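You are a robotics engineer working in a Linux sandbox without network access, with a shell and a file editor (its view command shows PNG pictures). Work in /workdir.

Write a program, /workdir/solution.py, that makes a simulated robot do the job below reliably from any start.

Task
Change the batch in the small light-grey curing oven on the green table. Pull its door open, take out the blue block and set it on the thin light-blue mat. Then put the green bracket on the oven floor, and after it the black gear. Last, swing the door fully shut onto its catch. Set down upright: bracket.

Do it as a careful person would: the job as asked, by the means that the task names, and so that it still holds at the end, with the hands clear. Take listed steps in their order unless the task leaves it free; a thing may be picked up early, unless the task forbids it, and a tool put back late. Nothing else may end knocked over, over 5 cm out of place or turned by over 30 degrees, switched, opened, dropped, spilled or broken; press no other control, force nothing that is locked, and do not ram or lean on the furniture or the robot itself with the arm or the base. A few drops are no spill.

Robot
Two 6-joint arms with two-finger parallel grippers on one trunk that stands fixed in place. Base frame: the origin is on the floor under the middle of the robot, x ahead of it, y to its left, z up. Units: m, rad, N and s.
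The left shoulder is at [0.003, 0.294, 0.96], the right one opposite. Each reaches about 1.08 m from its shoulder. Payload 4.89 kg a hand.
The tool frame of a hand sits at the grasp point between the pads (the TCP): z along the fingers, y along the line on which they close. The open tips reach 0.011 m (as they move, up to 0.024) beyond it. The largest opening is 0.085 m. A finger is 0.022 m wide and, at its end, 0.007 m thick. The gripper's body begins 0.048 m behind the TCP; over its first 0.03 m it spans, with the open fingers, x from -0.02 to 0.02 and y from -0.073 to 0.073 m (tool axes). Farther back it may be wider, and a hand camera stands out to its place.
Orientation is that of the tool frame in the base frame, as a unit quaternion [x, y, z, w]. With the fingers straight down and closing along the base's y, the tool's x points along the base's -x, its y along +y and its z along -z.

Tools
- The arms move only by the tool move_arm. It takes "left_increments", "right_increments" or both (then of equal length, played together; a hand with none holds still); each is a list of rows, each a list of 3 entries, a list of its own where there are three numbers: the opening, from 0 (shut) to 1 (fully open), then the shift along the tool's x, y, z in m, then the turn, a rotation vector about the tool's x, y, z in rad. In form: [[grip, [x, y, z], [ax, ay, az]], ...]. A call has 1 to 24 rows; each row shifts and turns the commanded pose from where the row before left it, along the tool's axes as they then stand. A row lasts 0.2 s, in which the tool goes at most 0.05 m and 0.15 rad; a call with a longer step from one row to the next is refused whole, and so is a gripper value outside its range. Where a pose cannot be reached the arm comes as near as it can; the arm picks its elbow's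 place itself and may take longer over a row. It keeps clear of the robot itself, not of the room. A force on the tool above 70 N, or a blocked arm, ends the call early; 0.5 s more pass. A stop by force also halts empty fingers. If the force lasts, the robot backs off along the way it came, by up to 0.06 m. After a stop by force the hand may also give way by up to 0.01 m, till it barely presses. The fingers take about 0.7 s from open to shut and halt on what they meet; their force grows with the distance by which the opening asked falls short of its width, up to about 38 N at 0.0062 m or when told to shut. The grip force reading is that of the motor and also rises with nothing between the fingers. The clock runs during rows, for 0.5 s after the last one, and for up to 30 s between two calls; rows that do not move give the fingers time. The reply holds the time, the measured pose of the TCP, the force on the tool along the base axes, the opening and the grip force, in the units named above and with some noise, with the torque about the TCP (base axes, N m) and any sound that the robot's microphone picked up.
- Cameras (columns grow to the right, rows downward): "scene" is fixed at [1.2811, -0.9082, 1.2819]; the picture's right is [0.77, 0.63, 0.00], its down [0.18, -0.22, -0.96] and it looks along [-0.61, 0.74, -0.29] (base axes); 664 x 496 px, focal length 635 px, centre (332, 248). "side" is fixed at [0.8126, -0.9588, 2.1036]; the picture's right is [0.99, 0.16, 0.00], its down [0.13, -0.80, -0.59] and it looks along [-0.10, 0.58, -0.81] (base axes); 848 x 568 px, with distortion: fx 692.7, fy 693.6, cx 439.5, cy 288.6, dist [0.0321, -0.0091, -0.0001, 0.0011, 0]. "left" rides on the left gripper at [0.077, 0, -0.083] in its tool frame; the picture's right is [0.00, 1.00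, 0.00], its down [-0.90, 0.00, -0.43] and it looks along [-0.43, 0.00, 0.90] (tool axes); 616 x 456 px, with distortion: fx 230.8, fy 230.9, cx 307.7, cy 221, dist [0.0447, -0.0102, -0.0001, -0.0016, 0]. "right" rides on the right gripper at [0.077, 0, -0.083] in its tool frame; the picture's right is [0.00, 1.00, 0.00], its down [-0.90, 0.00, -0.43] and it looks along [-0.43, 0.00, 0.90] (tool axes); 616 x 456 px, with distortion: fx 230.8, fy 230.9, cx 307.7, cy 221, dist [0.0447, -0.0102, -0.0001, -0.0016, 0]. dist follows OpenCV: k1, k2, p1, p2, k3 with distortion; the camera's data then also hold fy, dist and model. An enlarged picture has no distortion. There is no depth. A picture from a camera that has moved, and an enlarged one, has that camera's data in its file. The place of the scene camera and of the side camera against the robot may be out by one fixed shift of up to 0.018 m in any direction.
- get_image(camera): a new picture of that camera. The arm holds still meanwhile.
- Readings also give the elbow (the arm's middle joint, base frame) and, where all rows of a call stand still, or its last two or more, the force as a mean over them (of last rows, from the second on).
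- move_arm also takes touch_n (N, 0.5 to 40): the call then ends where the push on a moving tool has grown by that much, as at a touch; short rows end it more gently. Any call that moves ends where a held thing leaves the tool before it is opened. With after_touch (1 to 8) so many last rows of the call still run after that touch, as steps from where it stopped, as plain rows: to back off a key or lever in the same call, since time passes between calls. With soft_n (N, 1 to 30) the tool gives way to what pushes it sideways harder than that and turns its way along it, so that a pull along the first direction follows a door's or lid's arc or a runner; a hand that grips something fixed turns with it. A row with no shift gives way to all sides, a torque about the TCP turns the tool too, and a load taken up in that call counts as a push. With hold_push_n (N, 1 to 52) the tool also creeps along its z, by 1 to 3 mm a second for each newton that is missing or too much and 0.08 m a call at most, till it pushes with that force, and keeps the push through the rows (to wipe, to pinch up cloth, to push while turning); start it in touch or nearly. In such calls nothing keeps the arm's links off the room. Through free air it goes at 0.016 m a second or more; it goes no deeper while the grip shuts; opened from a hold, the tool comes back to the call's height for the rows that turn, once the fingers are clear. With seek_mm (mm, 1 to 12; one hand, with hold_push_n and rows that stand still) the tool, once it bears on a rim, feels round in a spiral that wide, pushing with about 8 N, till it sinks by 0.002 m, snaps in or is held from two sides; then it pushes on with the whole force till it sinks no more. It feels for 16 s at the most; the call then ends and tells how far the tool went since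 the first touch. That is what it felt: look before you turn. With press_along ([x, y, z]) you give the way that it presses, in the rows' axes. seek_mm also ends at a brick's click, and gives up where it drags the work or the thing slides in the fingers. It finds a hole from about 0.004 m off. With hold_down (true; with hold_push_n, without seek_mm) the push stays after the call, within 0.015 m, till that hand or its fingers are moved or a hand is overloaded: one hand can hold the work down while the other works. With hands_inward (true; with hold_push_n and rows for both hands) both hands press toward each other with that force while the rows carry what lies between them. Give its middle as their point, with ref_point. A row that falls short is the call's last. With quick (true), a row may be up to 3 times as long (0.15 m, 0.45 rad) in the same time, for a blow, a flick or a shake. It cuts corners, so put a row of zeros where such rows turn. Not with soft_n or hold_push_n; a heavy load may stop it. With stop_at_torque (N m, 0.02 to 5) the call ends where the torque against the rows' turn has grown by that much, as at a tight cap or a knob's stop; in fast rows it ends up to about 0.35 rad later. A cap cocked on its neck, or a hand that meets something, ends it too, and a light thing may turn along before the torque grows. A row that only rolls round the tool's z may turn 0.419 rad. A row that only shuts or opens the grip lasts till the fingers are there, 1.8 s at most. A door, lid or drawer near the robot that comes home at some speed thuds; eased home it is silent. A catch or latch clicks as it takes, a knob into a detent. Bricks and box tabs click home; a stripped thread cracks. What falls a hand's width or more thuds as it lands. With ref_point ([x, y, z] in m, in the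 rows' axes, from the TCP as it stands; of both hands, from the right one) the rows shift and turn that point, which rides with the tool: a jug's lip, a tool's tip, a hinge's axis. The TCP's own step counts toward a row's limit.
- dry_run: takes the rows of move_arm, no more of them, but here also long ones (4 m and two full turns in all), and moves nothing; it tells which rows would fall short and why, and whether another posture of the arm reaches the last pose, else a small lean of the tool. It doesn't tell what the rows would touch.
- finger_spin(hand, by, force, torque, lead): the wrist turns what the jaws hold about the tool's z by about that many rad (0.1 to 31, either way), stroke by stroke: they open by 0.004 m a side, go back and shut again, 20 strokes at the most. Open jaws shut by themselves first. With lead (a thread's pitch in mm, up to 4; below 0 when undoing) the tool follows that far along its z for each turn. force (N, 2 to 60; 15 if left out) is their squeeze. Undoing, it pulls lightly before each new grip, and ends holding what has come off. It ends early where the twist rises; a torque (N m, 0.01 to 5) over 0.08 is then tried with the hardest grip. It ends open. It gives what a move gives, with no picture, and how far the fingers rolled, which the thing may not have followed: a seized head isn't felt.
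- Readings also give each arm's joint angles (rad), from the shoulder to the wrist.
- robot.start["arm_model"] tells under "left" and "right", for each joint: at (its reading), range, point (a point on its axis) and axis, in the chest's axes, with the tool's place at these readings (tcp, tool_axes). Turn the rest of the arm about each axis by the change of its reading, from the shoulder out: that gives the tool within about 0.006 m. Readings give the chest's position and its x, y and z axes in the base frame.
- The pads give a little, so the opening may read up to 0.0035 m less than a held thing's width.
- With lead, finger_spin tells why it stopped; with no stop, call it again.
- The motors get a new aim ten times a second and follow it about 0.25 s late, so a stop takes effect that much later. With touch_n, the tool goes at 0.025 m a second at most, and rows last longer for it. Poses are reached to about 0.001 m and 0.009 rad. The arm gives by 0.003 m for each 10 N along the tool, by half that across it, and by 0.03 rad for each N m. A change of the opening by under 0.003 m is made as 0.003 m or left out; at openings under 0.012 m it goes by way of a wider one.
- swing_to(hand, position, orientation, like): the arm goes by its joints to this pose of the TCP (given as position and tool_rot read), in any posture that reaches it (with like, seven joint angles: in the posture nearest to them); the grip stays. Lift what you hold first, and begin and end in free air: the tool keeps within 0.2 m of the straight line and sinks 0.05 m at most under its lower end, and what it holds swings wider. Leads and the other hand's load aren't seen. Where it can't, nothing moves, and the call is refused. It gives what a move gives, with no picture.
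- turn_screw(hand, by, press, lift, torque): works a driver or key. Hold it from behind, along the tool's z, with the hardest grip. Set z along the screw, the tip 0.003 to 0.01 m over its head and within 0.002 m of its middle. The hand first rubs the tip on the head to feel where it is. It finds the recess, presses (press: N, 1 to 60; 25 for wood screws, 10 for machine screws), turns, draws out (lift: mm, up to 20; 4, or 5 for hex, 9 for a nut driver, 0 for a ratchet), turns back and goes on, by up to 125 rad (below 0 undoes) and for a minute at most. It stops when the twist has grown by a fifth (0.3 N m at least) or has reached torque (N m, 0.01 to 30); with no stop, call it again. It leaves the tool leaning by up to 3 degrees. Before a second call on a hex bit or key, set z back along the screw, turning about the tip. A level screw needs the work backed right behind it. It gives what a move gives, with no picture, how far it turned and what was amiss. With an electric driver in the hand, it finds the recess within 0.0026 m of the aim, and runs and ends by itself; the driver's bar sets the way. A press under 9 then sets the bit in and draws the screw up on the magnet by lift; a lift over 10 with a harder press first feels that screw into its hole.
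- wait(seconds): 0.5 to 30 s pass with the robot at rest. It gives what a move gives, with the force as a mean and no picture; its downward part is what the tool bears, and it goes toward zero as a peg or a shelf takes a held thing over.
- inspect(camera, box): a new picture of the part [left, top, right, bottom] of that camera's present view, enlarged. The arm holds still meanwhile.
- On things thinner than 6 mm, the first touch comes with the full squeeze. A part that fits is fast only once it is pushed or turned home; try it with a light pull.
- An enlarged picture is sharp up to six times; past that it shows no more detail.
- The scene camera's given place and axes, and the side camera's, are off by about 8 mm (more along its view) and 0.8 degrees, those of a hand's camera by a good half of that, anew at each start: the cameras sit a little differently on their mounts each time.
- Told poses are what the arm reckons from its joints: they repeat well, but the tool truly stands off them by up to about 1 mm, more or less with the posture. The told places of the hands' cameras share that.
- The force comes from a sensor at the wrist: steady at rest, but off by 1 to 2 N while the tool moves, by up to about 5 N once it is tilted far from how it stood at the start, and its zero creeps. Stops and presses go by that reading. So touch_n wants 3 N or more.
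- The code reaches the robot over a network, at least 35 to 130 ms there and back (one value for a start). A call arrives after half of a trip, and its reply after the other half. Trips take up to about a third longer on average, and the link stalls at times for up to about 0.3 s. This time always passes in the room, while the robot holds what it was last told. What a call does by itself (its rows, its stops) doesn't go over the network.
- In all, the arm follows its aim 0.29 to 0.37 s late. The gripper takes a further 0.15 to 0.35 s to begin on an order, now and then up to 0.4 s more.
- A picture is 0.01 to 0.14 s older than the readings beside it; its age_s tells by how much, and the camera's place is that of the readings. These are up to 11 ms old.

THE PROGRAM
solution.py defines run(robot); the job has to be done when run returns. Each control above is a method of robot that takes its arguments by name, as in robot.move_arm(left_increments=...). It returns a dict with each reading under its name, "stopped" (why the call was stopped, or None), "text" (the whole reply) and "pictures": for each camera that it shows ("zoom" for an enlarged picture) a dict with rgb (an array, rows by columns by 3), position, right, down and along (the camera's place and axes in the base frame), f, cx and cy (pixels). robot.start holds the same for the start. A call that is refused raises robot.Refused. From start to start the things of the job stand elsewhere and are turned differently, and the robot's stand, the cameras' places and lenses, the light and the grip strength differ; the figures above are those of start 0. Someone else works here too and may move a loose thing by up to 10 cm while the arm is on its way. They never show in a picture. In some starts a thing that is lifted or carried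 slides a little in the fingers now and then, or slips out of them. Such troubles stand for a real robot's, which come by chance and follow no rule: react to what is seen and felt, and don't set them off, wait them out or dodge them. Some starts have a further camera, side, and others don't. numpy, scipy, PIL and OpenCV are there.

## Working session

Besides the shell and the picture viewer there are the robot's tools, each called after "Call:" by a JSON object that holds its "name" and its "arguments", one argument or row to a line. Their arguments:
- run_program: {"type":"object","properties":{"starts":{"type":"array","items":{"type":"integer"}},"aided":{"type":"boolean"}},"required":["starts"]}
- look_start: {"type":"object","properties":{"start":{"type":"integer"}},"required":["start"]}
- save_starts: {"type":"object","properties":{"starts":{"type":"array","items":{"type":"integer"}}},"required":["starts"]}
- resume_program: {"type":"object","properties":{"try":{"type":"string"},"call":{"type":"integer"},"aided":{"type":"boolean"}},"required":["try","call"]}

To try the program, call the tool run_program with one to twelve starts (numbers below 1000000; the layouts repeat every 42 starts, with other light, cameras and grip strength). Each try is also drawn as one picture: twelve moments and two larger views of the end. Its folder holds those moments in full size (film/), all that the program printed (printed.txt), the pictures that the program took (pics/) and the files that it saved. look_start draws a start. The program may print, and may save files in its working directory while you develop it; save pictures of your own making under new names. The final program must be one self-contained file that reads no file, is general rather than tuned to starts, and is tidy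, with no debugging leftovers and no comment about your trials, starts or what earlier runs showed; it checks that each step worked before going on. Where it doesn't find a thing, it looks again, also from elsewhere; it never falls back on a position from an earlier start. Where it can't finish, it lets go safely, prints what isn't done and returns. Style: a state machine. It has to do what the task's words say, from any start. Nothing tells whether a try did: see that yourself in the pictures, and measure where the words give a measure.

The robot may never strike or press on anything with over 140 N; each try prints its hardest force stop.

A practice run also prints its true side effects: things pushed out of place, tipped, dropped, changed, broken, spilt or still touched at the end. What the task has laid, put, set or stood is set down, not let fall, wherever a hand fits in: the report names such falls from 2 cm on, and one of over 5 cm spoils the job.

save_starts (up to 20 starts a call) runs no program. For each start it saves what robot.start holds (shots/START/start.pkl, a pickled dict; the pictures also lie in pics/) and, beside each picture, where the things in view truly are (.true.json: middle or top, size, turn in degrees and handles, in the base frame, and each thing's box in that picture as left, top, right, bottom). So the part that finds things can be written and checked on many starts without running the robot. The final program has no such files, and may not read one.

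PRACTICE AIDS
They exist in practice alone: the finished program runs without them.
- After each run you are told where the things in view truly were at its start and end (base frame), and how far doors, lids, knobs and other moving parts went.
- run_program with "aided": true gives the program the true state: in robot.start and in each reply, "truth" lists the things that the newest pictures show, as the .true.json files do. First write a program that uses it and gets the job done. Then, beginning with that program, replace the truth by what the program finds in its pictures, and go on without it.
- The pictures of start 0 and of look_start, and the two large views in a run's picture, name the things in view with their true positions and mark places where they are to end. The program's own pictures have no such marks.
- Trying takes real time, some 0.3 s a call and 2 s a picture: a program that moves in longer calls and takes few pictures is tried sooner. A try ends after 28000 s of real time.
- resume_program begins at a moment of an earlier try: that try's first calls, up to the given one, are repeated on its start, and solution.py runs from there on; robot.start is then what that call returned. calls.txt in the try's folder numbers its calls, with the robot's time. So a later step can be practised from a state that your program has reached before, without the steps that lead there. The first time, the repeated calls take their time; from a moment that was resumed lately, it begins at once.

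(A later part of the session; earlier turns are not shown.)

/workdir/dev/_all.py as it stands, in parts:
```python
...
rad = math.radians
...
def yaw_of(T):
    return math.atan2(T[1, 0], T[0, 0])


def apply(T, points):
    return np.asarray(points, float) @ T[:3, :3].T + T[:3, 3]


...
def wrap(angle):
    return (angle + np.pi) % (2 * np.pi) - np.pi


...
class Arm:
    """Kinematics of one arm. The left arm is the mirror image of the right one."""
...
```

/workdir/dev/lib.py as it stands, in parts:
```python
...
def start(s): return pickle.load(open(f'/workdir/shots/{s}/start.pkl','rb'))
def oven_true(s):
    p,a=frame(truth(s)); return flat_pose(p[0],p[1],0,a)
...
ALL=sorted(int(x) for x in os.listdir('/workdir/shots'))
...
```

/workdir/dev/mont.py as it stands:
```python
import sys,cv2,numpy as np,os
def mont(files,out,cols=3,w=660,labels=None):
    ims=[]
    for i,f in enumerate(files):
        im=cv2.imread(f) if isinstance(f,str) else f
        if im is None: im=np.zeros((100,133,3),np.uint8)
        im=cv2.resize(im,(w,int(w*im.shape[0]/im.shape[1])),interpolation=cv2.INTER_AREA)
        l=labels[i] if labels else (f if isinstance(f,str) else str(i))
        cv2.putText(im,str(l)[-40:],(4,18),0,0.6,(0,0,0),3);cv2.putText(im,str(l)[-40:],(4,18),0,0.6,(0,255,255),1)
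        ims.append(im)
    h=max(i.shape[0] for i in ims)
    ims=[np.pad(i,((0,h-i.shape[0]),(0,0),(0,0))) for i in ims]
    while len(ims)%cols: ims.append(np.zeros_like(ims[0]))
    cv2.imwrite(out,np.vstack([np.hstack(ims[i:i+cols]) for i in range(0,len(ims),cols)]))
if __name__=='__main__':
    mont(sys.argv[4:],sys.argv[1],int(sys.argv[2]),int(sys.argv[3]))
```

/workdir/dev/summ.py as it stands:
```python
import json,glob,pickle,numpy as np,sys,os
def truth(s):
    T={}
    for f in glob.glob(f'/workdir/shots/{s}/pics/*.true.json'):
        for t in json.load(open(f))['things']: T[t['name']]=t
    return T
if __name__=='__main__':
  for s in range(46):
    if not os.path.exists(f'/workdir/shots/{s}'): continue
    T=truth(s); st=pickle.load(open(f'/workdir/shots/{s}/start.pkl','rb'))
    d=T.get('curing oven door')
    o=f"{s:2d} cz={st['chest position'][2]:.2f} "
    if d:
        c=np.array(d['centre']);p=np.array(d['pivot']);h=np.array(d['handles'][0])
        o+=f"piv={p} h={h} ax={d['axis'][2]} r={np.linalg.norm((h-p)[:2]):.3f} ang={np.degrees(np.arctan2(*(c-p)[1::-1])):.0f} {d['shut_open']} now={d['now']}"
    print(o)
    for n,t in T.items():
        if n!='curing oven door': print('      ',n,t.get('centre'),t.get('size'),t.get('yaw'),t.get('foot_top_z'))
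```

```bash
cd /workdir; cat src/e_oven.py src/f_things.py
```

```text
# ---------------------------------------------------------------------------
# Finding the oven, and with it how each camera sits on its mount
# ---------------------------------------------------------------------------

def ramp(value, low, high):
    return np.clip((value - low) / (high - low), 0, 1)


def sample(image, view, points, outside=0.0):
    """The values that an image of this view shows at points of the base frame."""
    pixels = view.project(points).astype(np.float32).reshape(-1, points.shape[-2], 2)
    values = cv2.remap(image, pixels, None, cv2.INTER_LINEAR, borderMode=cv2.BORDER_CONSTANT, borderValue=outside)
    return values.reshape(points.shape[:-1] + image.shape[2:])


def oven_patches():
    """Spots on and round the shut oven: place, outward direction, kind of colour and weight."""
    front, right, left = (0, -1, 0), (1, 0, 0), (-1, 0, 0)
    spots = []

    def add(xs, ys, zs, normal, kind, weight=1.0):
        spots.extend((np.array([x, y, z]), np.array(normal), kind, weight) for x in xs for y in ys for z in zs)

    add((0.32, 0.38), (0.02,), (0.97, 1.08, 1.155), front, "dark", 2.0)
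    add((0.03, 0.15, 0.27), (0.0,), (0.97, 1.08, 1.155), front, "light")
    add((0.03, 0.15, 0.32, 0.38), (0.02,), (0.92, 1.186), front, "light")
    add((0.4,), (0.05, 0.2, 0.35), (0.97, 1.08, 1.155), right, "dark")
    add((0.4,), (0.05, 0.2, 0.35), (0.92, 1.186), right, "light")
    add((0.0,), (0.05, 0.2, 0.35), (0.97, 1.186), left, "light")
    add((0.02, 0.2, 0.37), (0.045, 0.2, 0.35), (1.198,), UP, "light")
    add((0.44, 0.55, 0.7, 0.85), (-0.28, -0.15, -0.02), (TABLE_Z,), UP, "green", 0.7)
    add((0.44,), (0.1, 0.3), (TABLE_Z,), right, "green", 0.7)
    return spots


def oven_guesses(views, count=4):
    """The likeliest poses of the oven, from its black panel, light shell and the green table beside it."""
    cell, pad = 0.012, 80
    xs, ys = np.arange(0.15, 1.1, cell), np.arange(-0.8, 1.0, cell)
    wide = np.stack(np.meshgrid(xs[0] + cell * np.arange(-pad, len(xs) + pad),
                                ys[0] + cell * np.arange(-pad, len(ys) + pad), indexing="ij"), -1)
    patches = oven_patches()
    seen = []
    for view in views:
        rgb = cv2.GaussianBlur(view.rgb, (0, 0), 1.5).astype(np.float32) + 4
        red, green, blue = np.log(rgb).transpose(2, 0, 1)
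        value, tint = rgb.max(-1), 1 - rgb.min(-1) / rgb.max(-1)
        greenish = ramp(green - (red + blue) / 2, 0.01, 0.05) * ramp(red - green, 0.12, 0.04) * ramp(blue - green, 0.0, -0.04)
        kinds = {"dark": ramp(value, 70, 45), "green": greenish * ramp(value, 40, 60),
                 "light": ramp(value, 70, 110) * ramp(tint, 0.3, 0.2) * (1 - greenish)}
        clear = view.unblocked()
        maps = {(kind, z): sample(((kinds[kind] - 0.5) * clear).astype(np.float32), view, np.insert(wide, 2, z, -1))
                for kind, z in {(kind, place[2]) for place, _, kind, _ in patches}}
        seen.append((view.T[:3, 3], maps))
    yaws = np.radians(np.arange(-170, -9, 5))
    score = np.zeros((len(yaws), len(xs), len(ys)), np.float32)
    for k, yaw in enumerate(yaws):
        for place, normal, kind, weight in patches:
            offset, normal = rot_z(yaw) @ place, rot_z(yaw) @ normal
            i, j = pad + np.round(offset[:2] / cell).astype(int)
            for eye, maps in seen:
                facing = (eye - offset) @ normal - xs[:, None] * normal[0] - ys * normal[1] > 0.04
                score[k] += weight * facing * maps[kind, place[2]][i:i + len(xs), j:j + len(ys)]
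    peaks = np.argwhere(score == ndimage.maximum_filter(score, 9))
    peaks = peaks[np.argsort(-score[tuple(peaks.T)])[:count]]
    return [flat_pose(xs[i], ys[j], 0, yaws[k]) for k, i, j in peaks]


def oven_edges(eye, shut):
    """The oven's clear edges as seen from `eye`: both ends, and the side that is the lighter."""
    left, jamb, right, front, back = -0.004, 0.2977, 0.3968, 0.022, 0.381
    foot, head, top = 0.9404, 1.1726, 1.1975
    edges = [((jamb + 0.008, front, foot), (right, front, foot), -UP),
             ((jamb + 0.008, 0.021, head), (right, 0.021, head), UP),
             ((0.312, 0.02, 1.1186), (0.3824, 0.02, 1.1186), UP), ((0.312, 0.02, 1.141), (0.3824, 0.02, 1.141), -UP),
             ((0.312, 0.02, 1.1186), (0.312, 0.02, 1.141), (1, 0, 0)), ((0.3824, 0.02, 1.1186), (0.3824, 0.02, 1.141), (-1, 0, 0))]
    if eye[0] > right + 0.02:
        edges += [((right, front, foot), (right, back, foot), -UP), ((right, front, head), (right, back, head), UP)]
    elif eye[0] < right - 0.01:
        edges += [((right, front, foot), (right, front, head), (1, 0, 0))]
    if eye[2] > top + 0.03:
        edges += [((left, 0.021, top), (right, 0.021, top), UP)]
        edges += [((left, front, top), (left, back, top), (1, 0, 0))] * int(eye[0] > left)
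        edges += [((right, front, top), (right, back, top), (-1, 0, 0))] * int(eye[0] < right)
    if shut:
        depth = 0.0046 if eye[0] < 0.2956 else 0.0179
        edges += [((0.2956, depth, 0.945), (0.2956, depth, 1.168), (-1, 0, 0))]
        edges += [((0.02, 0.0179, 1.1681), (0.2956, 0.0179, 1.1681), (0, -1, 0))] * int(eye[2] > 1.19)
    else:
        edges += [((jamb, front, foot), (jamb, front + 0.1, foot), (-1, 0, 0))]
    return np.array(edges, float)


def edge_profiles(view, T, edges, blockers, reach):
    """Points along edges that stand in frame T, their normals in the picture, and the contrast across them."""
    parts = np.linspace(0.1, 0.9, 10)[:, None, None]
    points = (edges[:, 0] + parts * (edges[:, 1] - edges[:, 0])).reshape(-1, 3)
    along, lighter = (np.tile(v, (len(parts), 1)) for v in (edges[:, 1] - edges[:, 0], edges[:, 2]))
    at, ahead, beside = (view.project(apply(T, points + 1e-3 * v)) for v in (0, along, lighter))
    tangent = (ahead - at) / (np.linalg.norm(ahead - at, axis=1, keepdims=True) + 1e-12)
    normal = tangent[:, ::-1] * (1, -1)
    normal *= np.sign((normal * (beside - at)).sum(1, keepdims=True))
    offsets = np.arange(-reach, reach + 0.01, 0.5)
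    grid = at[:, None, None] + offsets[:, None, None] * normal[:, None, None] + np.array([[-2], [0], [2]]) * tangent[:, None, None]
    profile = ndimage.map_coordinates(view.grey(), [grid[..., 1], grid[..., 0]], order=1, mode="nearest").mean(-1)
    slope = 2 * ndimage.gaussian_filter1d(profile, 1.5, axis=1, order=1)
    eye = apply(np.linalg.inv(T), view.T[:3, 3])
    shown = view.inside(at, 4) & ~hidden(eye, points, blockers) & (sample(view.unblocked(), view, apply(T, points)) > 0.5)
    return points[shown], at[shown], normal[shown], offsets, slope[shown]


def match_oven(view, oven, shut, slack):
    """Where the picture shows the oven's edges, if the oven stands within `slack` of its pose."""
    eye = apply(np.linalg.inv(oven), view.T[:3, 3])
    scale = view.f[0] / np.linalg.norm(eye - (0.3, 0.05, 1.05))
    wide, narrow = max(2, round(slack * scale)), max(2.0, 0.3 * slack * scale)
    body = [(OVEN_LO + 0.005, OVEN_HI - 0.005), (DOOR_LO + 0.004, DOOR_HI - 0.004)] if shut else [
        (np.add(lo, 0.004), np.subtract(hi, 0.004)) for lo, hi in oven_walls()]
    points, at, normal, offsets, slope = edge_profiles(view, oven, oven_edges(eye, shut), body, math.ceil(1.5 * wide + narrow))
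    if len(points) < 15:
        return None
    rows = np.arange(len(points))
    shifts = np.stack(np.meshgrid(*[np.arange(-wide, wide + 1)] * 2), -1).reshape(-1, 2)
    across = shifts @ normal.T
    soft = ndimage.gaussian_filter1d(np.clip(slope, 0, 20), narrow, axis=1)
    gain = soft[rows, np.round(2 * (across - offsets[0])).astype(int)].sum(1)
    centre = across[np.argmax(gain * (1 - 0.1 * (shifts ** 2).sum(1) / wide ** 2))]
    near = np.exp(-0.5 * ((offsets - centre[:, None]) / narrow) ** 2) * (np.abs(offsets - centre[:, None]) < 1.6 * narrow)
    k = np.clip((slope * near).argmax(1), 1, len(offsets) - 2)
    a, b, c = slope[rows, k - 1], slope[rows, k], slope[rows, k + 1]
    found = offsets[k] + 0.5 * np.clip(0.5 * (a - c) / np.minimum(a - 2 * b + c, -1e-6), -1, 1)
    return view, points, at + found[:, None] * normal, normal, ramp(b, 4, 20)


def fit_oven(views, oven, mounts, slacks, shut=True):
    """Refines the oven's pose and the cameras' mounts together. Also tells how many edge points fit."""
    cameras = sorted({view.camera for view in views})
    hand, fixed = [0.004, 0.004, 0.007] + [0.006] * 3, [0.008, 0.008, 0.014] + [0.009] * 3
    sigma = np.concatenate([[0.1] * 3] + [hand if name in ("left", "right") else fixed for name in cameras])
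    prior = np.append([*oven[:2, 3], yaw_of(oven)], np.zeros(6 * len(cameras)))
    x = np.concatenate([prior[:3]] + [mounts.get(name, np.zeros(6)) for name in cameras])

    def unpack(x):
        return flat_pose(x[0], x[1], 0, x[2]), dict(zip(cameras, x[3:].reshape(-1, 6)))

    def misses(x, matches):
        oven, mounts = unpack(x)
        return np.concatenate([((view.project(apply(oven, points), nudged(view.told, mounts[view.camera])) - target) * normal).sum(1)
                               for view, points, target, normal, _ in matches])

    for slack in slacks:
        oven, mounts = unpack(x)
        for view in views:
            view.T = nudged(view.told, mounts[view.camera])
        matches = [m for m in (match_oven(view, oven, shut, slack) for view in views) if m]
        if not matches:
            return oven, mounts, 0.0
        weight = np.concatenate([m[4] for m in matches])
        width = max(0.6, 150 * slack)

        def residuals(x):
            miss = misses(x, matches)
            return np.append(np.sign(miss) * np.sqrt(np.log1p((miss / width) ** 2)) * weight, (x - prior) / sigma)

        x = optimize.least_squares(residuals, x, x_scale=sigma, max_nfev=10).x
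    oven, mounts = unpack(x)
    for view in views:
        view.T = nudged(view.told, mounts[view.camera])
    return oven, mounts, float((weight * (np.abs(misses(x, matches)) < 0.7)).sum())


def best_oven(views, guesses):
    """The best fit from these guesses and from poses round the best of them."""
    fits = [fit_oven(views, guess, {}, (0.07, 0.04, 0.02, 0.02, 0.008, 0.003)) for guess in guesses]
    oven = max(fits, key=lambda fit: fit[2])[0]
    for x, y in ((0, 0), (0.05, 0), (-0.05, 0), (0, 0.05), (0, -0.05)):
        fits.append(fit_oven(views, oven @ flat_pose(x, y, 0, 0), {}, (0.025, 0.015, 0.008, 0.004, 0.003)))
    oven, mounts, _ = max(fits, key=lambda fit: fit[2])
    return fit_oven(views, oven, mounts, (0.003, 0.002))


# ---------------------------------------------------------------------------
# The loose things. Each has its origin under its middle and x along its length.
# ---------------------------------------------------------------------------

Grasp = collections.namedtuple("Grasp", "hold opening width cost")


def tip_pose(point, heading, pitch, roll=0.0, opening=0.0):
    """The tool pose at which the lowest edge of the fingertips lies at `point`."""
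    level = tool_axes(heading, pitch)
    return pose(level @ rot_z(roll), point + level @ (0.011, 0, -tip_reach(opening)))


def grasps(edge, headings, pitches, opening, width, cost=0.0, sets_back=(0.0,)):
    """Grasps with the fingertips' lowest edge at `edge`, or set back from it."""
    return [Grasp(tip_pose(edge - rot_z(rad(heading)) @ (back, 0, 0), rad(heading), rad(pitch), roll, width),
                  opening, width, cost + 0.06 * abs(back))
            for heading in headings for pitch in pitches for roll in (0, np.pi) for back in sets_back]


class Thing:
    """A thing made of boxes or, if round, of upright cylinders."""

    def __init__(self, name, boxes, grasp_list, is_round=False):
        self.name, self.boxes, self.grasps, self.is_round = name, np.array(boxes), grasp_list, is_round
        self.T = None
        ring = np.array([(math.cos(a), math.sin(a)) for a in np.arange(16) * np.pi / 8])
        self.parts = [np.array([(*(hi[0] * xy), z) for xy in ring for z in (lo[2], hi[2])] if is_round
                               else list(itertools.product(*zip(lo, hi)))) for lo, hi in self.boxes]
        self.corners = np.vstack(self.parts)
        self.skin = self.corners if is_round else np.unique(np.vstack(
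            [np.linspace(a, b, 5) for part in self.parts for a in part for b in part if (a != b).sum() == 1]), axis=0)

    def obstacle(self, T=None, touchable=False):
        return Boxes(self.T if T is None else T, self.boxes, touchable, self.is_round)


def make_things():
    pitches = (33, 39, 45, 52, 60, 72)
    block = Thing("block", [((-0.045, -0.025, 0), (0.045, 0.025, 0.025))], [
        grasp for skew in (0, -8, 8) for grasp in grasps(
            np.array([0.004, 0, 0.004]), (skew,), (24, 28) + pitches, 0.078, 0.05, 0.0003 * abs(skew), (0, 0.014, 0.028))
        + grasps(np.array([-0.004, 0, 0.004]), (180 + skew,), (24, 28) + pitches, 0.078, 0.05, 0.0003 * abs(skew), (0, 0.014, 0.028))])
    bracket = Thing("bracket", [((-0.05, -0.025, 0), (0.05, 0.025, 0.006)), ((-0.05, -0.025, 0), (-0.044, 0.025, 0.06))],
                    grasps(np.array([-0.047, 0, 0.019]), (90, 270), pitches, 0.04, 0.006, 0.0, (-0.005,))
                    + grasps(np.array([-0.046, 0, 0.014]), (0,), pitches, 0.078, 0.05, 0.005))
    gear = Thing("gear", [((-0.03, -0.03, 0), (0.03, 0.03, 0.02)), ((-0.0125, -0.0125, 0), (0.0125, 0.0125, 0.04))],
                 grasps(np.array([0, 0, 0.024]), range(0, 360, 15), pitches, 0.052, 0.025, 0.0, (-0.002,)), is_round=True)
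    return block, bracket, gear


class Room:
    """What the robot knows of its surroundings."""

    def __init__(self, oven):
        self.oven, self.door = oven, 0.0
        self.block, self.bracket, self.gear = self.things = make_things()
        cells = Clutter.cells()
        self.clutter = Clutter(oven, np.where(cells[..., 1] > 0, 0.25, 0.1) * (cells[..., 0] > 0.3))
        self.mat = None

    def local(self, T):
        return np.linalg.inv(self.oven) @ T

    def in_oven(self, T):
        x, y, z = self.local(T)[:3, 3]
        return bool(CAVITY_LO[0] < x < CAVITY_HI[0] and 0 < y < CAVITY_HI[1] and FLOOR_Z - 0.005 < z < CAVITY_HI[2])

    def fixtures(self):
        return [Boxes(self.oven, oven_walls()[1:] + [DIAL, BACK_WALL]), Boxes(self.oven, [oven_walls()[0], BENCH], True),
                Boxes(np.eye(4), ROBOT_BODY), self.clutter]

    def obstacles(self, without=None):
        return (self.fixtures() + [Boxes(door_pose(self.oven, self.door), door_boxes())]
                + [thing.obstacle() for thing in self.things if thing.T is not None and thing is not without])
```

```bash
cd /workdir; cat src/h_plans.py; cat dev/exp4.py dev/dbg.py dev/build.sh
```

```text
# ---------------------------------------------------------------------------
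# Choosing how to move
# ---------------------------------------------------------------------------

Move = collections.namedtuple("Move", "score grasp way_in carry way_out")
Swing = collections.namedtuple("Swing", "score holds angles")
HANDLE_OPENING = 0.05


def best_of(options, rate):
    """The best rated option and its rating."""
    ratings = [rate(option) for option in options]
    return options[int(np.argmax(ratings))], max(ratings)


class Planner:
    """Tries ways of doing each step on the model of the room and picks one that keeps well clear."""

    def __init__(self, room, hand, other):
        self.room, self.hand, self.other, self.arm = room, hand, other, hand.arm

    def space(self, opening, without=None, extra=()):
        return Space(self.arm, self.room.obstacles(without) + [Balls(*self.other.balls(0.03)), *extra], opening)

    def route(self, goal, margin=0.03):
        """A way through joint space from the present aim to a posture."""
        start = self.arm.inverse(self.hand.aim)[0][0]
        start += 2 * np.pi * np.round((self.hand.joints() - start) / (2 * np.pi))
        space = self.space(self.hand.opening)
        for gap in (margin, 0.5 * margin):
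            way = space.route(start, goal, gap)
            if way is not None:
                return way
        raise Trouble("there is no free way for the arm")

    def parking(self):
        """A posture of this arm, near the present one, that leaves the oven and the table to the other arm."""
        ends = apply(self.room.oven, [(-0.2, -0.25, 1.2), (0.0, 0.0, 1.2), (0.4, 0.0, 1.2), (0.8, -0.2, 1.2)])
        lanes = np.vstack([np.linspace(self.other.arm.base + 0.3 * UP, end, 8) for end in ends])
        busy = [Balls(lanes, np.zeros(len(lanes)))]
        q = np.array([(turn, lean, bend, lean + bend, np.pi / 2, 0.0)
                      for turn in np.arange(-0.9, 0.7, 0.15) for lean, bend in ((-0.3, 1.4), (-0.55, 1.55))])
        apart = Space(self.arm, busy, MAX_OPENING)
        links = self.arm.balls(q, apart.tool)[1:]
        room_left = np.min([gap_to(busy, middles, radii, 1) for middles, radii in links], 0)
        score = np.minimum(room_left, 0.3) - 0.03 * np.abs(q - self.hand.joints())[:, :3].sum(1)
        return q[np.argmax(score - (self.space(MAX_OPENING).gaps(q) < 0.04))]

    def viewpoint(self, eye, target, gap):
        """A posture with the hand's camera near `eye` and turned to `target` (both in the oven's frame), or None."""
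        room, poses, costs = self.room, [], []
        tilt = Rotation.from_rotvec((0, rad(8), 0)).as_matrix()
        for shift in itertools.product((0, -0.05, 0.05, -0.1, 0.1), (0, -0.05, 0.05, 0.1), (0, 0.04)):
            at = np.add(eye, shift)
            if self.shielded(at, np.add(target, 0.01 * UP)):
                continue
            x, y, z = target - at
            for spin in np.radians(np.arange(0, 360, 30)):
                R = tool_axes(math.atan2(y, x), math.atan2(-z, math.hypot(x, y)), spin) @ tilt
                poses.append(room.oven @ pose(R, at - R @ HAND_CAMERA))
                costs.append(6 * np.linalg.norm(shift) - 0.5 * abs(R[0, 1]))
        if not poses:
            return None
        q, _ = self.arm.inverse(np.array(poses))
        gaps = self.space(self.hand.opening).rate(np.array(poses))
        costs = np.array(costs) + 0.12 * np.abs(q - self.hand.joints()).sum(1) - 10 * np.minimum(gaps, gap + 0.02)
        return q[np.argmin(np.where(gaps >= gap, costs, np.inf))] if gaps.max() >= gap else None

    def shielded(self, eye, points):
        """Whether the oven or its door hides points from the eye; all in the oven's frame."""
        turn = rot_z(-self.room.door)
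        return hidden(eye, points, np.array(oven_walls())) | hidden(eye @ turn, points @ turn, [(DOOR_LO, DOOR_HI)])

    def swing(self, start, ends):
        """How to hold the handle while the door goes from one angle to the first of `ends` that suits."""
        room, best = self.room, None
        standing = room.fixtures() + [thing.obstacle() for thing in room.things if thing.T is not None] + [Balls(*self.other.balls(0.03))]
        styles = np.radians(list(itertools.product(range(-30, 31, 10), range(-40, 51, 10), (45, 35, 22), (180, 0))))
        costs = 0.004 * np.abs(styles[:, 0]) + 0.002 * np.abs(styles[:, 1] - styles[:, 0])

        def hold(style, angle):
            heading = np.pi / 2 + style[0] + (style[1] - style[0]) * angle / rad(100)
            return backed(door_pose(room.oven, angle) @ pose(tool_axes(heading, *style[2:]), HANDLE), 0.008)

        for end in ends:
            scores, last = np.full(len(styles), GOOD_GAP + 0.01), None
            for angle, back in [(start, 0.07), *((a, 0.0) for a in np.linspace(start, end, 8)), (end, 0.07)]:
                poses = np.array([backed(hold(style, angle), back) for style in styles])
                door = Boxes(door_pose(room.oven, angle), door_boxes(False), True)
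                q, _ = self.arm.inverse(poses)
                scores = np.minimum(scores, Space(self.arm, standing + [door], HANDLE_OPENING).rate(poses))
                if last is not None:
                    scores[np.abs(q - last).max(1) > 1.2] = -1
                last = q
            k = int(np.argmax(scores - costs))
            if best is None or scores[k] > best.score + 0.004:
                slow = np.radians(np.arange(0.5, 5, 0.5))
                angles = np.concatenate([[min(start, end)], min(start, end) + slow[slow < abs(end - start)],
                                         np.arange(min(start, end) + rad(5), max(start, end) - rad(1), rad(4)), [max(start, end)]])
                angles = angles if end > start else angles[::-1]
                best = Swing(scores[k], np.array([hold(styles[k], angle) for angle in angles]), angles)
            if best.score >= GOOD_GAP:
                break
        if best.score < LEAST_GAP:
            raise Trouble("the arm can't follow the door's handle")
        return best

    def ways_off(self, T, rises):
        """Ways from a tool pose at a thing out into free air, each as its corners."""
        if not self.room.in_oven(T):
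            return [[T, backed(T, 0.1)], [T, backed(T, 0.03), shifted(backed(T, 0.03), 0.07 * UP)], [T, shifted(T, 0.09 * UP)]]
        outward = -self.room.oven[:3, 1]
        behind = -T[:3, 2] * (1, 1, 0)
        behind /= np.linalg.norm(behind)
        depth = self.room.local(T)[1, 3] + 0.08
        ways = []
        for rise, mix in itertools.product(rises, (0.0, 0.5, 1.0)):
            direction = mix * outward + (1 - mix) * behind
            if direction @ outward > 0.5:
                clear = shifted(T, rise * (UP + behind))
                ways.append([T, clear, shifted(clear, (depth - rise) * direction / (direction @ outward))])
        return ways or [[T, backed(T, 0.15)]]

    def carries(self, start, goal):
        """Ways for a thing from one resting pose to another, low ones first, each as its corners."""
        room = self.room

        def leaving(T):
            lifted = shifted(T, 0.014 * UP)
            if not room.in_oven(T):
                return [[T, lifted]]
            depth = room.local(T)[1, 3] + 0.05
            return [[T, lifted, shifted(lifted, depth * room.oven[:3, :3] @ (drift, -1, 0))] for drift in (0, 0.3, -0.3)]

        for rise, first, last in itertools.product((0, 0.04, 0.09), leaving(start), leaving(goal)):
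            level = max(first[-1][2, 3], last[-1][2, 3]) + rise
            over = [shifted(T, (level - T[2, 3]) * UP) for T in (first[-1], last[-1])]
            corners = first + over + last[::-1]
            yield [T for T, after in zip(corners, corners[1:] + [None]) if after is None or max(pose_gap(T, after)) > 1e-4]

    def load_gaps(self, thing, poses):
        points = thing.skin @ poses[:, :3, :3].transpose(0, 2, 1) + poses[:, None, :3, 3]
        return gap_to(self.room.obstacles(thing), points, 0.0, len(thing.skin))

    def move(self, thing, start, goals, goal_costs, enough=GOOD_GAP - 0.003):
        """The best way to take the thing at `start` and set it down at one of the goals, or None."""
        goal_scores = np.minimum(self.load_gaps(thing, shifted(goals, 0.01 * UP)), GOOD_GAP) - goal_costs
        goals, goal_costs, goal_scores = (a[goal_scores > LEAST_GAP] for a in (goals, goal_costs, goal_scores))
        picks = np.array([start @ grasp.hold for grasp in thing.grasps])
        scores = np.zeros(len(picks))
        for opening in {grasp.opening for grasp in thing.grasps}:
            these = [grasp.opening == opening for grasp in thing.grasps]
            scores[these] = self.space(opening, thing, [thing.obstacle(start, True)]).rate(picks[these])
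        costs = np.array([grasp.cost for grasp in thing.grasps])
        best, bar = None, 0.0
        for k in np.argsort(costs - np.minimum(scores, GOOD_GAP + 0.1 * (scores - GOOD_GAP))):
            if scores[k] < LEAST_GAP or min(scores[k], GOOD_GAP) - costs[k] <= bar:
                continue
            move = self.move_by(thing, thing.grasps[k], start, goals, goal_scores, goal_costs, bar)
            if move:
                best, bar = move, move.score
                if bar >= enough:
                    break
        return best

    def move_by(self, thing, grasp, start, goals, goal_scores, goal_costs, bar):
        """The best move with this grasp, if it scores above `bar`."""
        bar += grasp.cost
        pick, places = start @ grasp.hold, goals @ grasp.hold
        around = self.space(grasp.opening, thing, [thing.obstacle(start, True)])
        way_in, gap_in = best_of(self.ways_off(pick, (0.012, 0.03)), lambda way: around.rate_way(through(way)))
        if gap_in < max(bar, LEAST_GAP):
            return None
        q, reachable = self.arm.inverse(places)
        turn = np.abs(q - self.arm.inverse(pick)[0])[:, [0, 4, 5]]
        inward = places[:, :3, 2] @ self.room.oven[:3, 1] > 0.5 * np.hypot(places[:, 0, 2], places[:, 1, 2])
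        usable = np.flatnonzero(reachable & (turn[:, 2] < 3.0) & (goal_scores > bar) & (inward | (goals[:, 2, 3] < FLOOR_Z - 0.005)))
        if not len(usable):
            return None
        gaps = self.space(grasp.opening, thing).gaps(q[usable])
        scores = np.minimum(np.minimum(gaps, GOOD_GAP) - goal_costs[usable], goal_scores[usable])
        order = np.argsort(0.0004 * turn[usable].sum(1) - scores - 0.03 * np.minimum(gaps, 0.04))
        holding, best = self.space(grasp.width, thing), None
        for j in [j for j in order if gaps[j] >= LEAST_GAP][:6]:
            goal, cost = goals[usable[j]], goal_costs[usable[j]]
            if min(scores[j], gap_in - cost) <= bar:
                continue
            around = self.space(grasp.opening, thing, [thing.obstacle(goal, True)])
            way_out, gap_out = best_of(self.ways_off(goal @ grasp.hold, (0.012, 0.03)), lambda way: around.rate_way(through(way)))
            limit = min(gap_in, gap_out, scores[j] + cost)
            for corners in self.carries(start, goal):
                if limit < LEAST_GAP or limit - cost <= bar + 0.001 * (best is not None):
                    break
                gap = min(limit, holding.rate_way(through(corners, 0.03, 0.2) @ grasp.hold),
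                          self.load_gaps(thing, through(corners[1:-1], 0.02, 0.2)).min())
                if gap >= LEAST_GAP and gap - cost > bar + 0.001 * (best is not None):
                    bar = gap - cost
                    best = Move(bar - grasp.cost, grasp, way_in[::-1], corners, way_out)
        return best


SURVEY = [((0.12, -0.30, 1.30), (0.27, -0.02, 1.02)), ((0.20, -0.20, 1.36), (0.18, -0.17, 0.9)), ((0.45, -0.38, 1.28), (0.42, -0.05, 0.95)),
          ((0.72, -0.22, 1.28), (0.45, -0.05, 0.95)), ((0.52, -0.06, 1.26), (0.54, 0.0, 0.9))]


def run(robot):
    hands = [Hand(robot, s) for s in ("left", "right")]
    def view_of(reply, key, camera, tag):
        v = View(reply["pictures"][key], camera)
        v.in_front = [h.balls(0.003) for h in hands]
        debug_view(v, reply, tag)
        return v
    V = [view_of(robot.start, c, c, "start") for c in robot.start["pictures"]]
    oven, mounts, n = best_oven(V, oven_guesses(V))
    debug_oven(robot, oven, "first")
    room = Room(oven)
    h, o = sorted(hands, key=lambda h: np.linalg.norm(h.arm.base - apply(oven, (0.16, -0.65, 0.96))))
    P, Q = Planner(room, h, o), Planner(room, o, h)
    o.travel(Q.route(Q.parking(), 0.05))
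    def look(eye, target, gap, tag):
        q = P.viewpoint(np.array(eye), np.array(target), gap)
        if q is None:
            note("no view", eye); return []
        h.travel(P.route(q, gap)); h.rest()
        return [view_of(robot.get_image(camera=h.side), h.side, h.side, tag)]
    S = sum((look(e, t, 0.045, "survey") for e, t in SURVEY), [])
    fixed = [view_of(robot.get_image(camera=c), c, c, "fixed") for c in ("scene", "side") if c in robot.start["pictures"]]
    oven, mounts, n = best_oven(S, [oven])
    debug_oven(robot, oven, "survey")
    note(int(n), mounts[h.side].round(4))
    room.oven = oven
    cells = Clutter.cells()
    room.clutter = Clutter(oven, np.where(cells[..., 1] > 0.05, 0.25, 0.07) * (cells[..., 0] > 0.36))
    sw = P.swing(0.0, np.radians([100, 92]))
    note("swing", round(sw.score, 3))
    h.travel(P.route(h.arm.inverse(backed(sw.holds[0], 0.07))[0][0]))
    h.grip(HANDLE_OPENING); h.line(sw.holds[0], step=0.02); h.grip(0)
    for part in (sw.holds[1:4], sw.holds[4:7], sw.holds[7:11], sw.holds[11:]):
        h.follow(part)
    room.door = sw.angles[-1]
    h.grip(HANDLE_OPENING); h.line(backed(h.aim, 0.07)); h.grip(0.0)
    def zoom(v, tag):
        px = v.project(apply(oven, list(itertools.product((0.02, 0.3), (0.02, 0.35), (0.94, 0.97)))))
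        box = np.clip([px.min(0) - 8, px.max(0) + 8], 0, v.size).astype(int).ravel().tolist()
        try:
            view_of(robot.inspect(camera=v.camera, box=box), "zoom", v.camera, tag)
        except robot.Refused as e:
            note(e)
    for v in fixed:
        zoom(v, "open fixed")
    for eye in ((0.16, -0.22, 1.14), (0.22, -0.08, 1.10)):
        for v in look(eye, (0.16, 0.17, 0.94), 0.02, "inside"):
            zoom(v, "inside zoom")
    sw = P.swing(room.door, [0.0])
    h.travel(P.route(h.arm.inverse(backed(sw.holds[0], 0.07))[0][0]))
    h.grip(HANDLE_OPENING); h.line(sw.holds[0], step=0.02); h.grip(0)
    for part in (sw.holds[1:-10], sw.holds[-10:-5], sw.holds[-5:-3], sw.holds[-3:-1], sw.holds[-1:]):
        h.follow(part)
    h.feel(between(h.aim, shifted(h.aim, 0.005 * oven[:3, 1]), 0.001), touch_n=15)
    h.grip(HANDLE_OPENING); h.line(backed(h.aim, 0.07))
    room.door = 0
    r = robot.get_image(camera="scene")
    note("click", h.heard_click, truth_of(r, "curing oven door")["now"])
import time as _time, pickle as _pickle
_LOG = []
_OUT = open("moves.txt", "w") if __name__ != "_all" else None


def note(*a):
    print(*a)
    if _OUT:
        print(*a, file=_OUT, flush=True)


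def debug_move(hand, n, options):
    r = hand.reading
    g = pose_gap(hand.aim, hand.measured())
    snd = [l[:110] for l in r["text"].split("\n") if not l.startswith(("left_", "right_", "chest", "clock", "left joints", "right joints", "stopped", "stops so"))]
    print(f"  [{hand.robot._n}] t={r['clock']:.1f} {hand.side[0]} n={n} {list(options) or ''} off={g[0]*1000:.1f}mm/{g[1]:.3f} F={hand.force().round(1)} w={hand.width():.4f} gf={hand.read('grasp_force')} {(r['stopped'] or '')[:110]} {snd or ''}", file=_OUT, flush=True)


def truth_of(reply, name):
    for t in reply.get("truth", []):
        if t["name"] == name:
            return t


def true_oven(start):
    d = truth_of(start, "curing oven door")
    c, p = np.array(d["centre"]), np.array(d["pivot"])
    a = math.degrees(math.atan2(c[1] - p[1], c[0] - p[0])) + d["now"]
    return flat_pose(p[0], p[1], 0, rad(round((a - 3.5) / 45) * 45))


def debug_view(view, reply, tag):
    d = dict(view.__dict__)
    d["rgb"] = cv2.imencode(".png", view.rgb)[1].tobytes()
    with open("views.pkl", "ab") as f:
        _pickle.dump((tag, d, reply.get("truth", [])), f)


def debug_oven(robot, oven, what):
    if "truth" in robot.start:
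        D = np.linalg.inv(true_oven(robot.start)) @ oven
        note(what, "oven error", ((apply(D, (0.2, 0.02, 0))[:2] - (0.2, 0.02)) * 1000).round(1), round(math.degrees(yaw_of(D)), 2))
#!/bin/bash
# build.sh [exp file] : dev build
cd /workdir
if [ -n "$1" ]; then cat $(ls src/*.py) dev/dbg.py $1 > solution.py; else cat src/*.py dev/dbg.py > solution.py; fi
python3 -m py_compile solution.py
```

```bash
cd /workdir; cat dev/lib.py dev/fake.py dev/t9.py dev/t8.py
```

```text
import sys,glob,pickle,json,os,importlib
sys.path.insert(0,'/workdir/dev')
src=''.join(open(f).read() for f in sorted(glob.glob('/workdir/src/*.py')))
open('/workdir/dev/_all.py','w').write(src)
from _all import *
import _all as S
from summ import truth
from summ2 import frame
from mont import mont
def start(s): return pickle.load(open(f'/workdir/shots/{s}/start.pkl','rb'))
def oven_true(s):
    p,a=frame(truth(s)); return flat_pose(p[0],p[1],0,a)
def load_view(png,cam=None):
    d=json.load(open(png[:-4]+'.json')); d['rgb']=cv2.imread(png)[:,:,::-1]
    return View(d,cam or png[:-4].split('_')[-1])
def joints(st,side): return np.delete(np.array(st[side+'_joint angles']),2)
def canvas(v,k=2): return cv2.resize(v.rgb[:,:,::-1],None,fx=k,fy=k,interpolation=cv2.INTER_CUBIC)
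def dline(im,v,a,b,col=(0,0,255),k=2):
    p=v.project(np.linspace(a,b,20)); p=p[v.inside(p,-300)]
    if len(p)>1: cv2.polylines(im,[np.round(((p+.5)*k-.5)*16).astype(np.int32)],False,col,1,cv2.LINE_AA,4)
def dbox(im,v,T,lo,hi,col=(0,0,255),k=2):
    import itertools
    C=np.array(list(itertools.product(*zip(lo,hi))));W=apply(T,C)
    for i in range(8):
        for j in range(i):
            if bin(i^j).count('1')==1: dline(im,v,W[i],W[j],col,k)
def dballs(im,v,C,r,col=(0,255,0),k=2):
    p=v.project(C); d=(C-v.T[:3,3])@v.T[:3,2]
    m=np.zeros(im.shape[:2],np.uint8)
    for a,b,c in zip(p,r,d):
        if c>0.05 and v.inside(a,-200): cv2.circle(m,tuple(np.round((a+.5)*k-.5).astype(int).tolist()),int(round(b*v.f[0]/c*k)),255,-1)
    cs,_=cv2.findContours(m,cv2.RETR_LIST,cv2.CHAIN_APPROX_NONE); cv2.drawContours(im,cs,-1,col,1)
def ortho(v,O,axis,val,ra,rb,res=0.001,gamma=1,grid=0.02):
    a=np.arange(ra[0],ra[1],res);b=np.arange(rb[1],rb[0],-res);A,B=np.meshgrid(a,b)
    P=np.insert(np.stack([A,B],-1),axis,val,axis=-1);p=v.project(apply(O,P)).astype(np.float32)
    im=cv2.remap(v.rgb[:,:,::-1],p[...,0],p[...,1],cv2.INTER_CUBIC);im=(255*(im/255.)**gamma).astype(np.uint8)
    o=im.copy()
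    for x in np.arange(np.ceil(ra[0]/grid)*grid,ra[1],grid):
        i=int(round((x-ra[0])/res));cv2.line(o,(i,0),(i,len(b)),(0,0,255),1);cv2.putText(im,'%.2f'%x,(i+2,len(b)-5),0,.4,(0,0,255),1)
    for y in np.arange(np.ceil(rb[0]/grid)*grid,rb[1],grid):
        i=int(round((rb[1]-y)/res));cv2.line(o,(0,i),(len(a),i),(0,0,255),1);cv2.putText(im,'%.2f'%y,(2,i-2),0,.4,(0,0,255),1)
    return cv2.addWeighted(im,.7,o,.3,0)

def robot_balls(st,reading,camera):
    out=[]
    for side in('left','right'):
        a=Arm(side,st);w=reading[side+'_grip_width']
        parts=a.balls(joints(reading,side),np.vstack([hand_balls(w),finger_balls(w)]))
        out+=[(m[0],r+0.003) for m,r in parts]
    return out
def start_views(s):
    st=start(s);V=[View(p,c) for c,p in st['pictures'].items()]
    for v in V: v.in_front=robot_balls(st,st,v.camera)
    return V
def oven_err(O,s):
    D=np.linalg.inv(oven_true(s))@O
    return np.r_[(apply(D,(0.2,0.02,0))[:2]-(0.2,0.02))*1000,np.degrees(yaw_of(D))].round(1)
ALL=sorted(int(x) for x in os.listdir('/workdir/shots'))
def run_views(d):
    out=[]
    with open(f'/workdir/runs/{d}/views.pkl','rb') as f:
        while True:
            try: tag,dd,tr=pickle.load(f)
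            except EOFError: break
            v=View.__new__(View);v.__dict__.update(dd);v.rgb=cv2.imdecode(np.frombuffer(dd['rgb'],np.uint8),1);v.tag=tag;v.truth={t['name']:t for t in tr};out.append(v)
    return out
def run_start(d): return int(d.split('start')[1])
def run_oven(d): return oven_true(run_start(d)%42)
from lib import *
class Refused(Exception): pass
def setup(s,clutter=True):
    st=start(s);O=oven_true(s)
    class R: pass
    r=R();r.start=st
    hands=[Hand(r,k) for k in('left','right')]
    room=Room(O)
    h,o=sorted(hands,key=lambda h:np.linalg.norm(h.arm.base-apply(O,(0.16,-0.65,0.96))))
    return room,h,o
def put(h,q):
    h.reading=dict(h.reading);h.reading[h.side+'_joint angles']=np.insert(q,2,0);h.aim=h.arm.forward(q)
from fake import *
import time
exec(open('exp4.py').read().split('def run')[0])
for s in range(42):
    room,h,o=setup(s);P,Q=Planner(room,h,o),Planner(room,o,h);t=time.time()
    q=Q.parking();Q.route(q,.05);put(o,q);out=f'{s} {h.side[0]} park {q[:2].round(2)}'
    def look(e,tg,gap):
        q=P.viewpoint(np.array(e),np.array(tg),gap)
        if q is None: return ' none'
        w=P.route(q,gap);put(h,q);return ' %d/%.0f'%(len(w),100*np.linalg.norm(apply(room.local(h.aim),HAND_CAMERA)-e))
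    for e,tg in SURVEY: out+=look(e,tg,.045)
    cells=Clutter.cells();room.clutter=Clutter(room.oven,np.where(cells[...,1]>0.05,0.25,0.07)*(cells[...,0]>0.36))
    sw=P.swing(0,np.radians([100,92]));out+=f' swing {sw.score:.3f} {np.degrees(sw.angles[-1]):.0f}'
    P.route(h.arm.inverse(backed(sw.holds[0],.07))[0][0]);room.door=sw.angles[-1];put(h,h.arm.inverse(backed(sw.holds[-1],.07))[0][0]);h.opening=0
    for e in ((0.16,-0.22,1.14),(0.22,-0.08,1.10)): out+=look(e,(0.16,0.17,0.94),.02)
    print(out,round(time.time()-t,1))
from lib import *
import time
R=[]
for s in (ALL if len(sys.argv)<2 else map(int,sys.argv[1:])):
    V=start_views(s);t=time.time();G=oven_guesses(V);t1=time.time()
    F=[best_oven(V,G)]
    k=int(np.argmax([f[2] for f in F]));e=oven_err(F[k][0],s);R.append([*e,F[k][2]])
    if np.hypot(*e[:2])>16 or abs(e[2])>.9 or F[k][2]<100 or len(sys.argv)>1: print(s,len(V),oven_err(G[0],s),k,e,[int(f[2]) for f in F],round(t1-t,1),round(time.time()-t1,1))
    if len(sys.argv)>1:
        O,m,_=F[k];ims=[]
        for v in V:
            v.T=nudged(v.told,m[v.camera]);im=canvas(v,1);im[v.unblocked()<.5]//=2
            for a,b,_ in oven_edges(apply(np.linalg.inv(O),v.T[:3,3]),True): dline(im,v,apply(O,a),apply(O,b),k=1)
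            ims.append(im)
        mont(ims,'m1.png',2,800)
R=np.array(R);print(len(R),R.mean(0).round(1),R.std(0).round(1))
```

```bash
cd /workdir; cat dev/t10.py dev/exp5.py dev/summ.py dev/summ2.py dev/blocks.py dev/mont.py; ls shots | tr '\n' ' '; ls runs/012_start16 runs/012_start16/pics | head -60; python3 -c "
import json,glob
d=json.load(open(sorted(glob.glob('shots/7/pics/*scene.true.json'))[0]))
for t in (d if isinstance(d,list) else d.get('things',d)): print(t)
"
```

```text
from lib import *
ims=[]
for d in ('012_start19','012_start16','012_start26'):
    V=run_views(d)
    ims+=[canvas(v,1) for v in V if v.tag=='survey']
mont(ims,'m1.png',5,400)
ims=[]
for d in ('012_start19','012_start16','012_start26'):
    V=run_views(d);L=[v for v in V if v.tag.startswith(('inside','open'))]
    L=[[v for v in L if v.camera=='scene'][0]]+L[-4:]
    ims+=[cv2.resize((255*(canvas(v,1)/255.)**.6).astype(np.uint8),(400,300),interpolation=cv2.INTER_AREA) for v in L];print([v.size for v in L])
mont(ims,'m2.png',5,400)
def run(robot):
    robot.start["arm_model"] = {"left": {"point": [[0.06, 0.42, 0]]}, "right": {"point": [[0.06, -0.42, 0]]}}
    h = Hand(robot, "right")
    print(h.joints().round(3))
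    q = h.joints(); q[0] += 0.1
    h.travel([h.joints(), q])
    for k in range(8):
        q = q.copy(); q[0] -= 0.025
        why = h.feel([h.arm.forward(q)]); h.rest()
        r = robot.get_image(camera="scene")
        print(q[0].round(3), h.joints()[0].round(3), why, truth_of(r, "repair mat")["centre"], [l for l in h.reading["text"].split("\n") if "lean" in l])
        if why: break
    robot.inspect(camera="scene", box=[100, 240, 340, 420])
    robot.get_image(camera="side")
import json,glob,pickle,numpy as np,sys,os
def truth(s):
    T={}
    for f in glob.glob(f'/workdir/shots/{s}/pics/*.true.json'):
        for t in json.load(open(f))['things']: T[t['name']]=t
    return T
if __name__=='__main__':
  for s in range(46):
    if not os.path.exists(f'/workdir/shots/{s}'): continue
    T=truth(s); st=pickle.load(open(f'/workdir/shots/{s}/start.pkl','rb'))
    d=T.get('curing oven door')
    o=f"{s:2d} cz={st['chest position'][2]:.2f} "
    if d:
        c=np.array(d['centre']);p=np.array(d['pivot']);h=np.array(d['handles'][0])
        o+=f"piv={p} h={h} ax={d['axis'][2]} r={np.linalg.norm((h-p)[:2]):.3f} ang={np.degrees(np.arctan2(*(c-p)[1::-1])):.0f} {d['shut_open']} now={d['now']}"
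    print(o)
    for n,t in T.items():
        if n!='curing oven door': print('      ',n,t.get('centre'),t.get('size'),t.get('yaw'),t.get('foot_top_z'))
import sys; sys.path.insert(0,'/workdir/dev')
from summ import *
def frame(T):
    d=T['curing oven door'];c=np.array(d['centre']);p=np.array(d['pivot'])
    a=np.degrees(np.arctan2(*(c-p)[1::-1])); a=np.radians(round((a-3.5)/45)*45)
    return p[:2],a
if __name__=='__main__':
  for s in range(46):
    T=truth(s); p,a=frame(T)
    R=np.array([[np.cos(a),np.sin(a)],[-np.sin(a),np.cos(a)]])
    f=lambda x:'(%6.3f %6.3f)'%tuple(R@(np.array(x[:2])-p))
    o=f"{s:2d} a={np.degrees(a):4.0f} base{f([0,0])} L{f([.06,.42])} R{f([.06,-.42])}"
    for n,k in (('powder-coated block','blk'),('repair mat','mat'),('freshly painted bracket','br'),('greasy gear','g')):
        if n in T: o+=f" {k}{f(T[n]['centre'])}"+(f"{(T[n]['yaw']-np.degrees(a)+180)%360-180:5.0f}" if k!='g' else '')
        else: o+=' '*24
    print(o)
  T=truth(12);p,a=frame(T);R=np.array([[np.cos(a),np.sin(a)],[-np.sin(a),np.cos(a)]])
  for n,t in T.items():
    for k in('centre','top','pivot'):
        if k in t: print(n,k,f(t[k]),t[k][2])
    if 'handles' in t: print(n,'h',f(t['handles'][0]))
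from lib import *
from feas import primary
B={}
for s in sorted(int(x) for x in os.listdir('/workdir/shots')):
    T=truth(s);O=oven_true(s)
    if 'powder-coated block' in T:
        t=T['powder-coated block'];p=apply(np.linalg.inv(O),t['centre'])
        B.setdefault(s%42,[]).append((round(float(p[0]),3),round(float(p[1]),3),int((t['yaw']-np.degrees(yaw_of(O)))%180)))
if __name__=='__main__':
  for l in range(42):
    a,O=primary(l);b=apply(np.linalg.inv(O),a.base)[:2]
    print(l,a.side,b.round(2),set(B.get(l,[])), np.linalg.norm(b-B[l][0][:2]).round(3) if l in B else '')
import sys,cv2,numpy as np,os
def mont(files,out,cols=3,w=660,labels=None):
    ims=[]
    for i,f in enumerate(files):
        im=cv2.imread(f) if isinstance(f,str) else f
        if im is None: im=np.zeros((100,133,3),np.uint8)
        im=cv2.resize(im,(w,int(w*im.shape[0]/im.shape[1])),interpolation=cv2.INTER_AREA)
        l=labels[i] if labels else (f if isinstance(f,str) else str(i))
        cv2.putText(im,str(l)[-40:],(4,18),0,0.6,(0,0,0),3);cv2.putText(im,str(l)[-40:],(4,18),0,0.6,(0,255,255),1)
        ims.append(im)
    h=max(i.shape[0] for i in ims)
    ims=[np.pad(i,((0,h-i.shape[0]),(0,0),(0,0))) for i in ims]
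    while len(ims)%cols: ims.append(np.zeros_like(ims[0]))
    cv2.imwrite(out,np.vstack([np.hstack(ims[i:i+cols]) for i in range(0,len(ims),cols)]))
if __name__=='__main__':
    mont(sys.argv[4:],sys.argv[1],int(sys.argv[2]),int(sys.argv[3]))
0 1 10 100 102 103 105 11 118 12 122 123 127 13 14 15 16 17 18 19 2 20 21 22 23 24 25 26 27 28 29 3 30 31 32 33 34 35 36 37 38 39 4 40 41 42 43 44 45 46 47 48 49 5 50 51 52 53 54 55 56 57 58 59 6 60 61 63 68 7 70 72 74 76 77 78 8 80 81 85 86 9 92 93 96 98 runs/012_start16:
calls.txt
film
film.png
moves.txt
pics
printed.txt
solution.py
views.pkl

runs/012_start16/pics:
000_left.json
000_left.png
000_right.json
000_right.png
000_scene.json
000_scene.png
000_side.json
000_side.png
005_left.json
005_left.png
009_left.json
009_left.png
012_left.json
012_left.png
016_left.json
016_left.png
020_left.json
020_left.png
021_scene.json
021_scene.png
022_side.json
022_side.png
038_zoom.json
038_zoom.png
039_zoom.json
039_zoom.png
043_left.json
043_left.png
044_zoom.json
044_zoom.png
047_left.json
047_left.png
048_zoom.json
048_zoom.png
067_scene.json
067_scene.png
{'name': 'curing oven door', 'centre': [0.388, -0.856, 1.049], 'handles': [[0.283, -0.902, 1.049]], 'moves': 'turns', 'axis': [0.0, 0.0, -1.0], 'pivot': [0.487, -0.744, 0.93], 'now': 0.0, 'shut_open': [0.0, 105.0], 'box': [346, 162, 479, 299]}
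{'name': 'powder-coated block', 'centre': [0.483, -1.01, 0.952], 'size': [0.09, 0.05, 0.025], 'yaw': -160.0, 'tilt': 0, 'foot_top_z': [0.94, 0.965], 'box': [472, 246, 476, 263]}
{'name': 'repair mat', 'centre': [0.296, -0.679, 0.901], 'size': [0.25, 0.4, 0.003], 'yaw': 45.0, 'tilt': 0, 'foot_top_z': [0.9, 0.903], 'box': [225, 271, 434, 382]}
{'name': 'freshly painted bracket', 'centre': [0.035, -0.8, 0.93], 'size': [0.1, 0.05, 0.06], 'yaw': 110.0, 'tilt': 0, 'foot_top_z': [0.9, 0.96], 'box': [390, 340, 459, 400]}
{'name': 'greasy gear', 'centre': [0.208, -0.838, 0.92], 'size': [0.059, 0.059, 0.04], 'yaw': 111.0, 'tilt': 0, 'foot_top_z': [0.9, 0.94], 'box': [403, 312, 435, 341]}
{'name': 'strap buckle', 'centre': [0.259, -0.62, 0.909], 'size': [0.126, 0.023, 0.013], 'yaw': 53.0, 'tilt': 0, 'foot_top_z': [0.903, 0.916], 'box': [275, 318, 334, 336]}
```

```bash
cd /workdir/dev; cat > layouts.py <<'E'
from lib import *
NAMES={'block':'powder-coated block','bracket':'freshly painted bracket','gear':'greasy gear','mat':'repair mat','strap':'strap buckle'}
def layout(l):
    "true poses in the oven frame (x,y,yaw deg)"
    out={}
    for s in ALL:
        if s%42!=l: continue
        T=truth(s);O=oven_true(s)
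        for n,t in T.items():
            if n=='curing oven door' or n in out: continue
            p=apply(np.linalg.inv(O),t['centre'])
            out[n]=(round(float(p[0]),3),round(float(p[1]),3),round(float(wrap(rad(t['yaw'])-yaw_of(O))*180/np.pi)),t['size'],t['foot_top_z'])
    return out
if __name__=='__main__':
    others=collections.Counter()
    for l in range(42):
        L=layout(l);O=oven_true(l);st=start(l)
        b=min((apply(np.linalg.inv(O),Arm(k,st).base)[:2] for k in('left','right')),key=lambda b:np.linalg.norm(b-(.16,-.65)))
        print(l,'base',b.round(2),' '.join(f"{k[:3]}{L[n][:3]}".replace(' ','') for k,n in NAMES.items() if n in L), [n for n in L if n not in NAMES.values()])
E
python3 layouts.py
```

```text
Traceback (most recent call last):
  File "/workdir/dev/layouts.py", line 17, in <module>
    L=layout(l);O=oven_true(l);st=start(l)
  File "/workdir/dev/layouts.py", line 12, in layout
    out[n]=(round(float(p[0]),3),round(float(p[1]),3),round(float(wrap(rad(t['yaw'])-yaw_of(O))*180/np.pi)),t['size'],t['foot_top_z'])
                                                                           ~^^^^^^^
KeyError: 'yaw'
```

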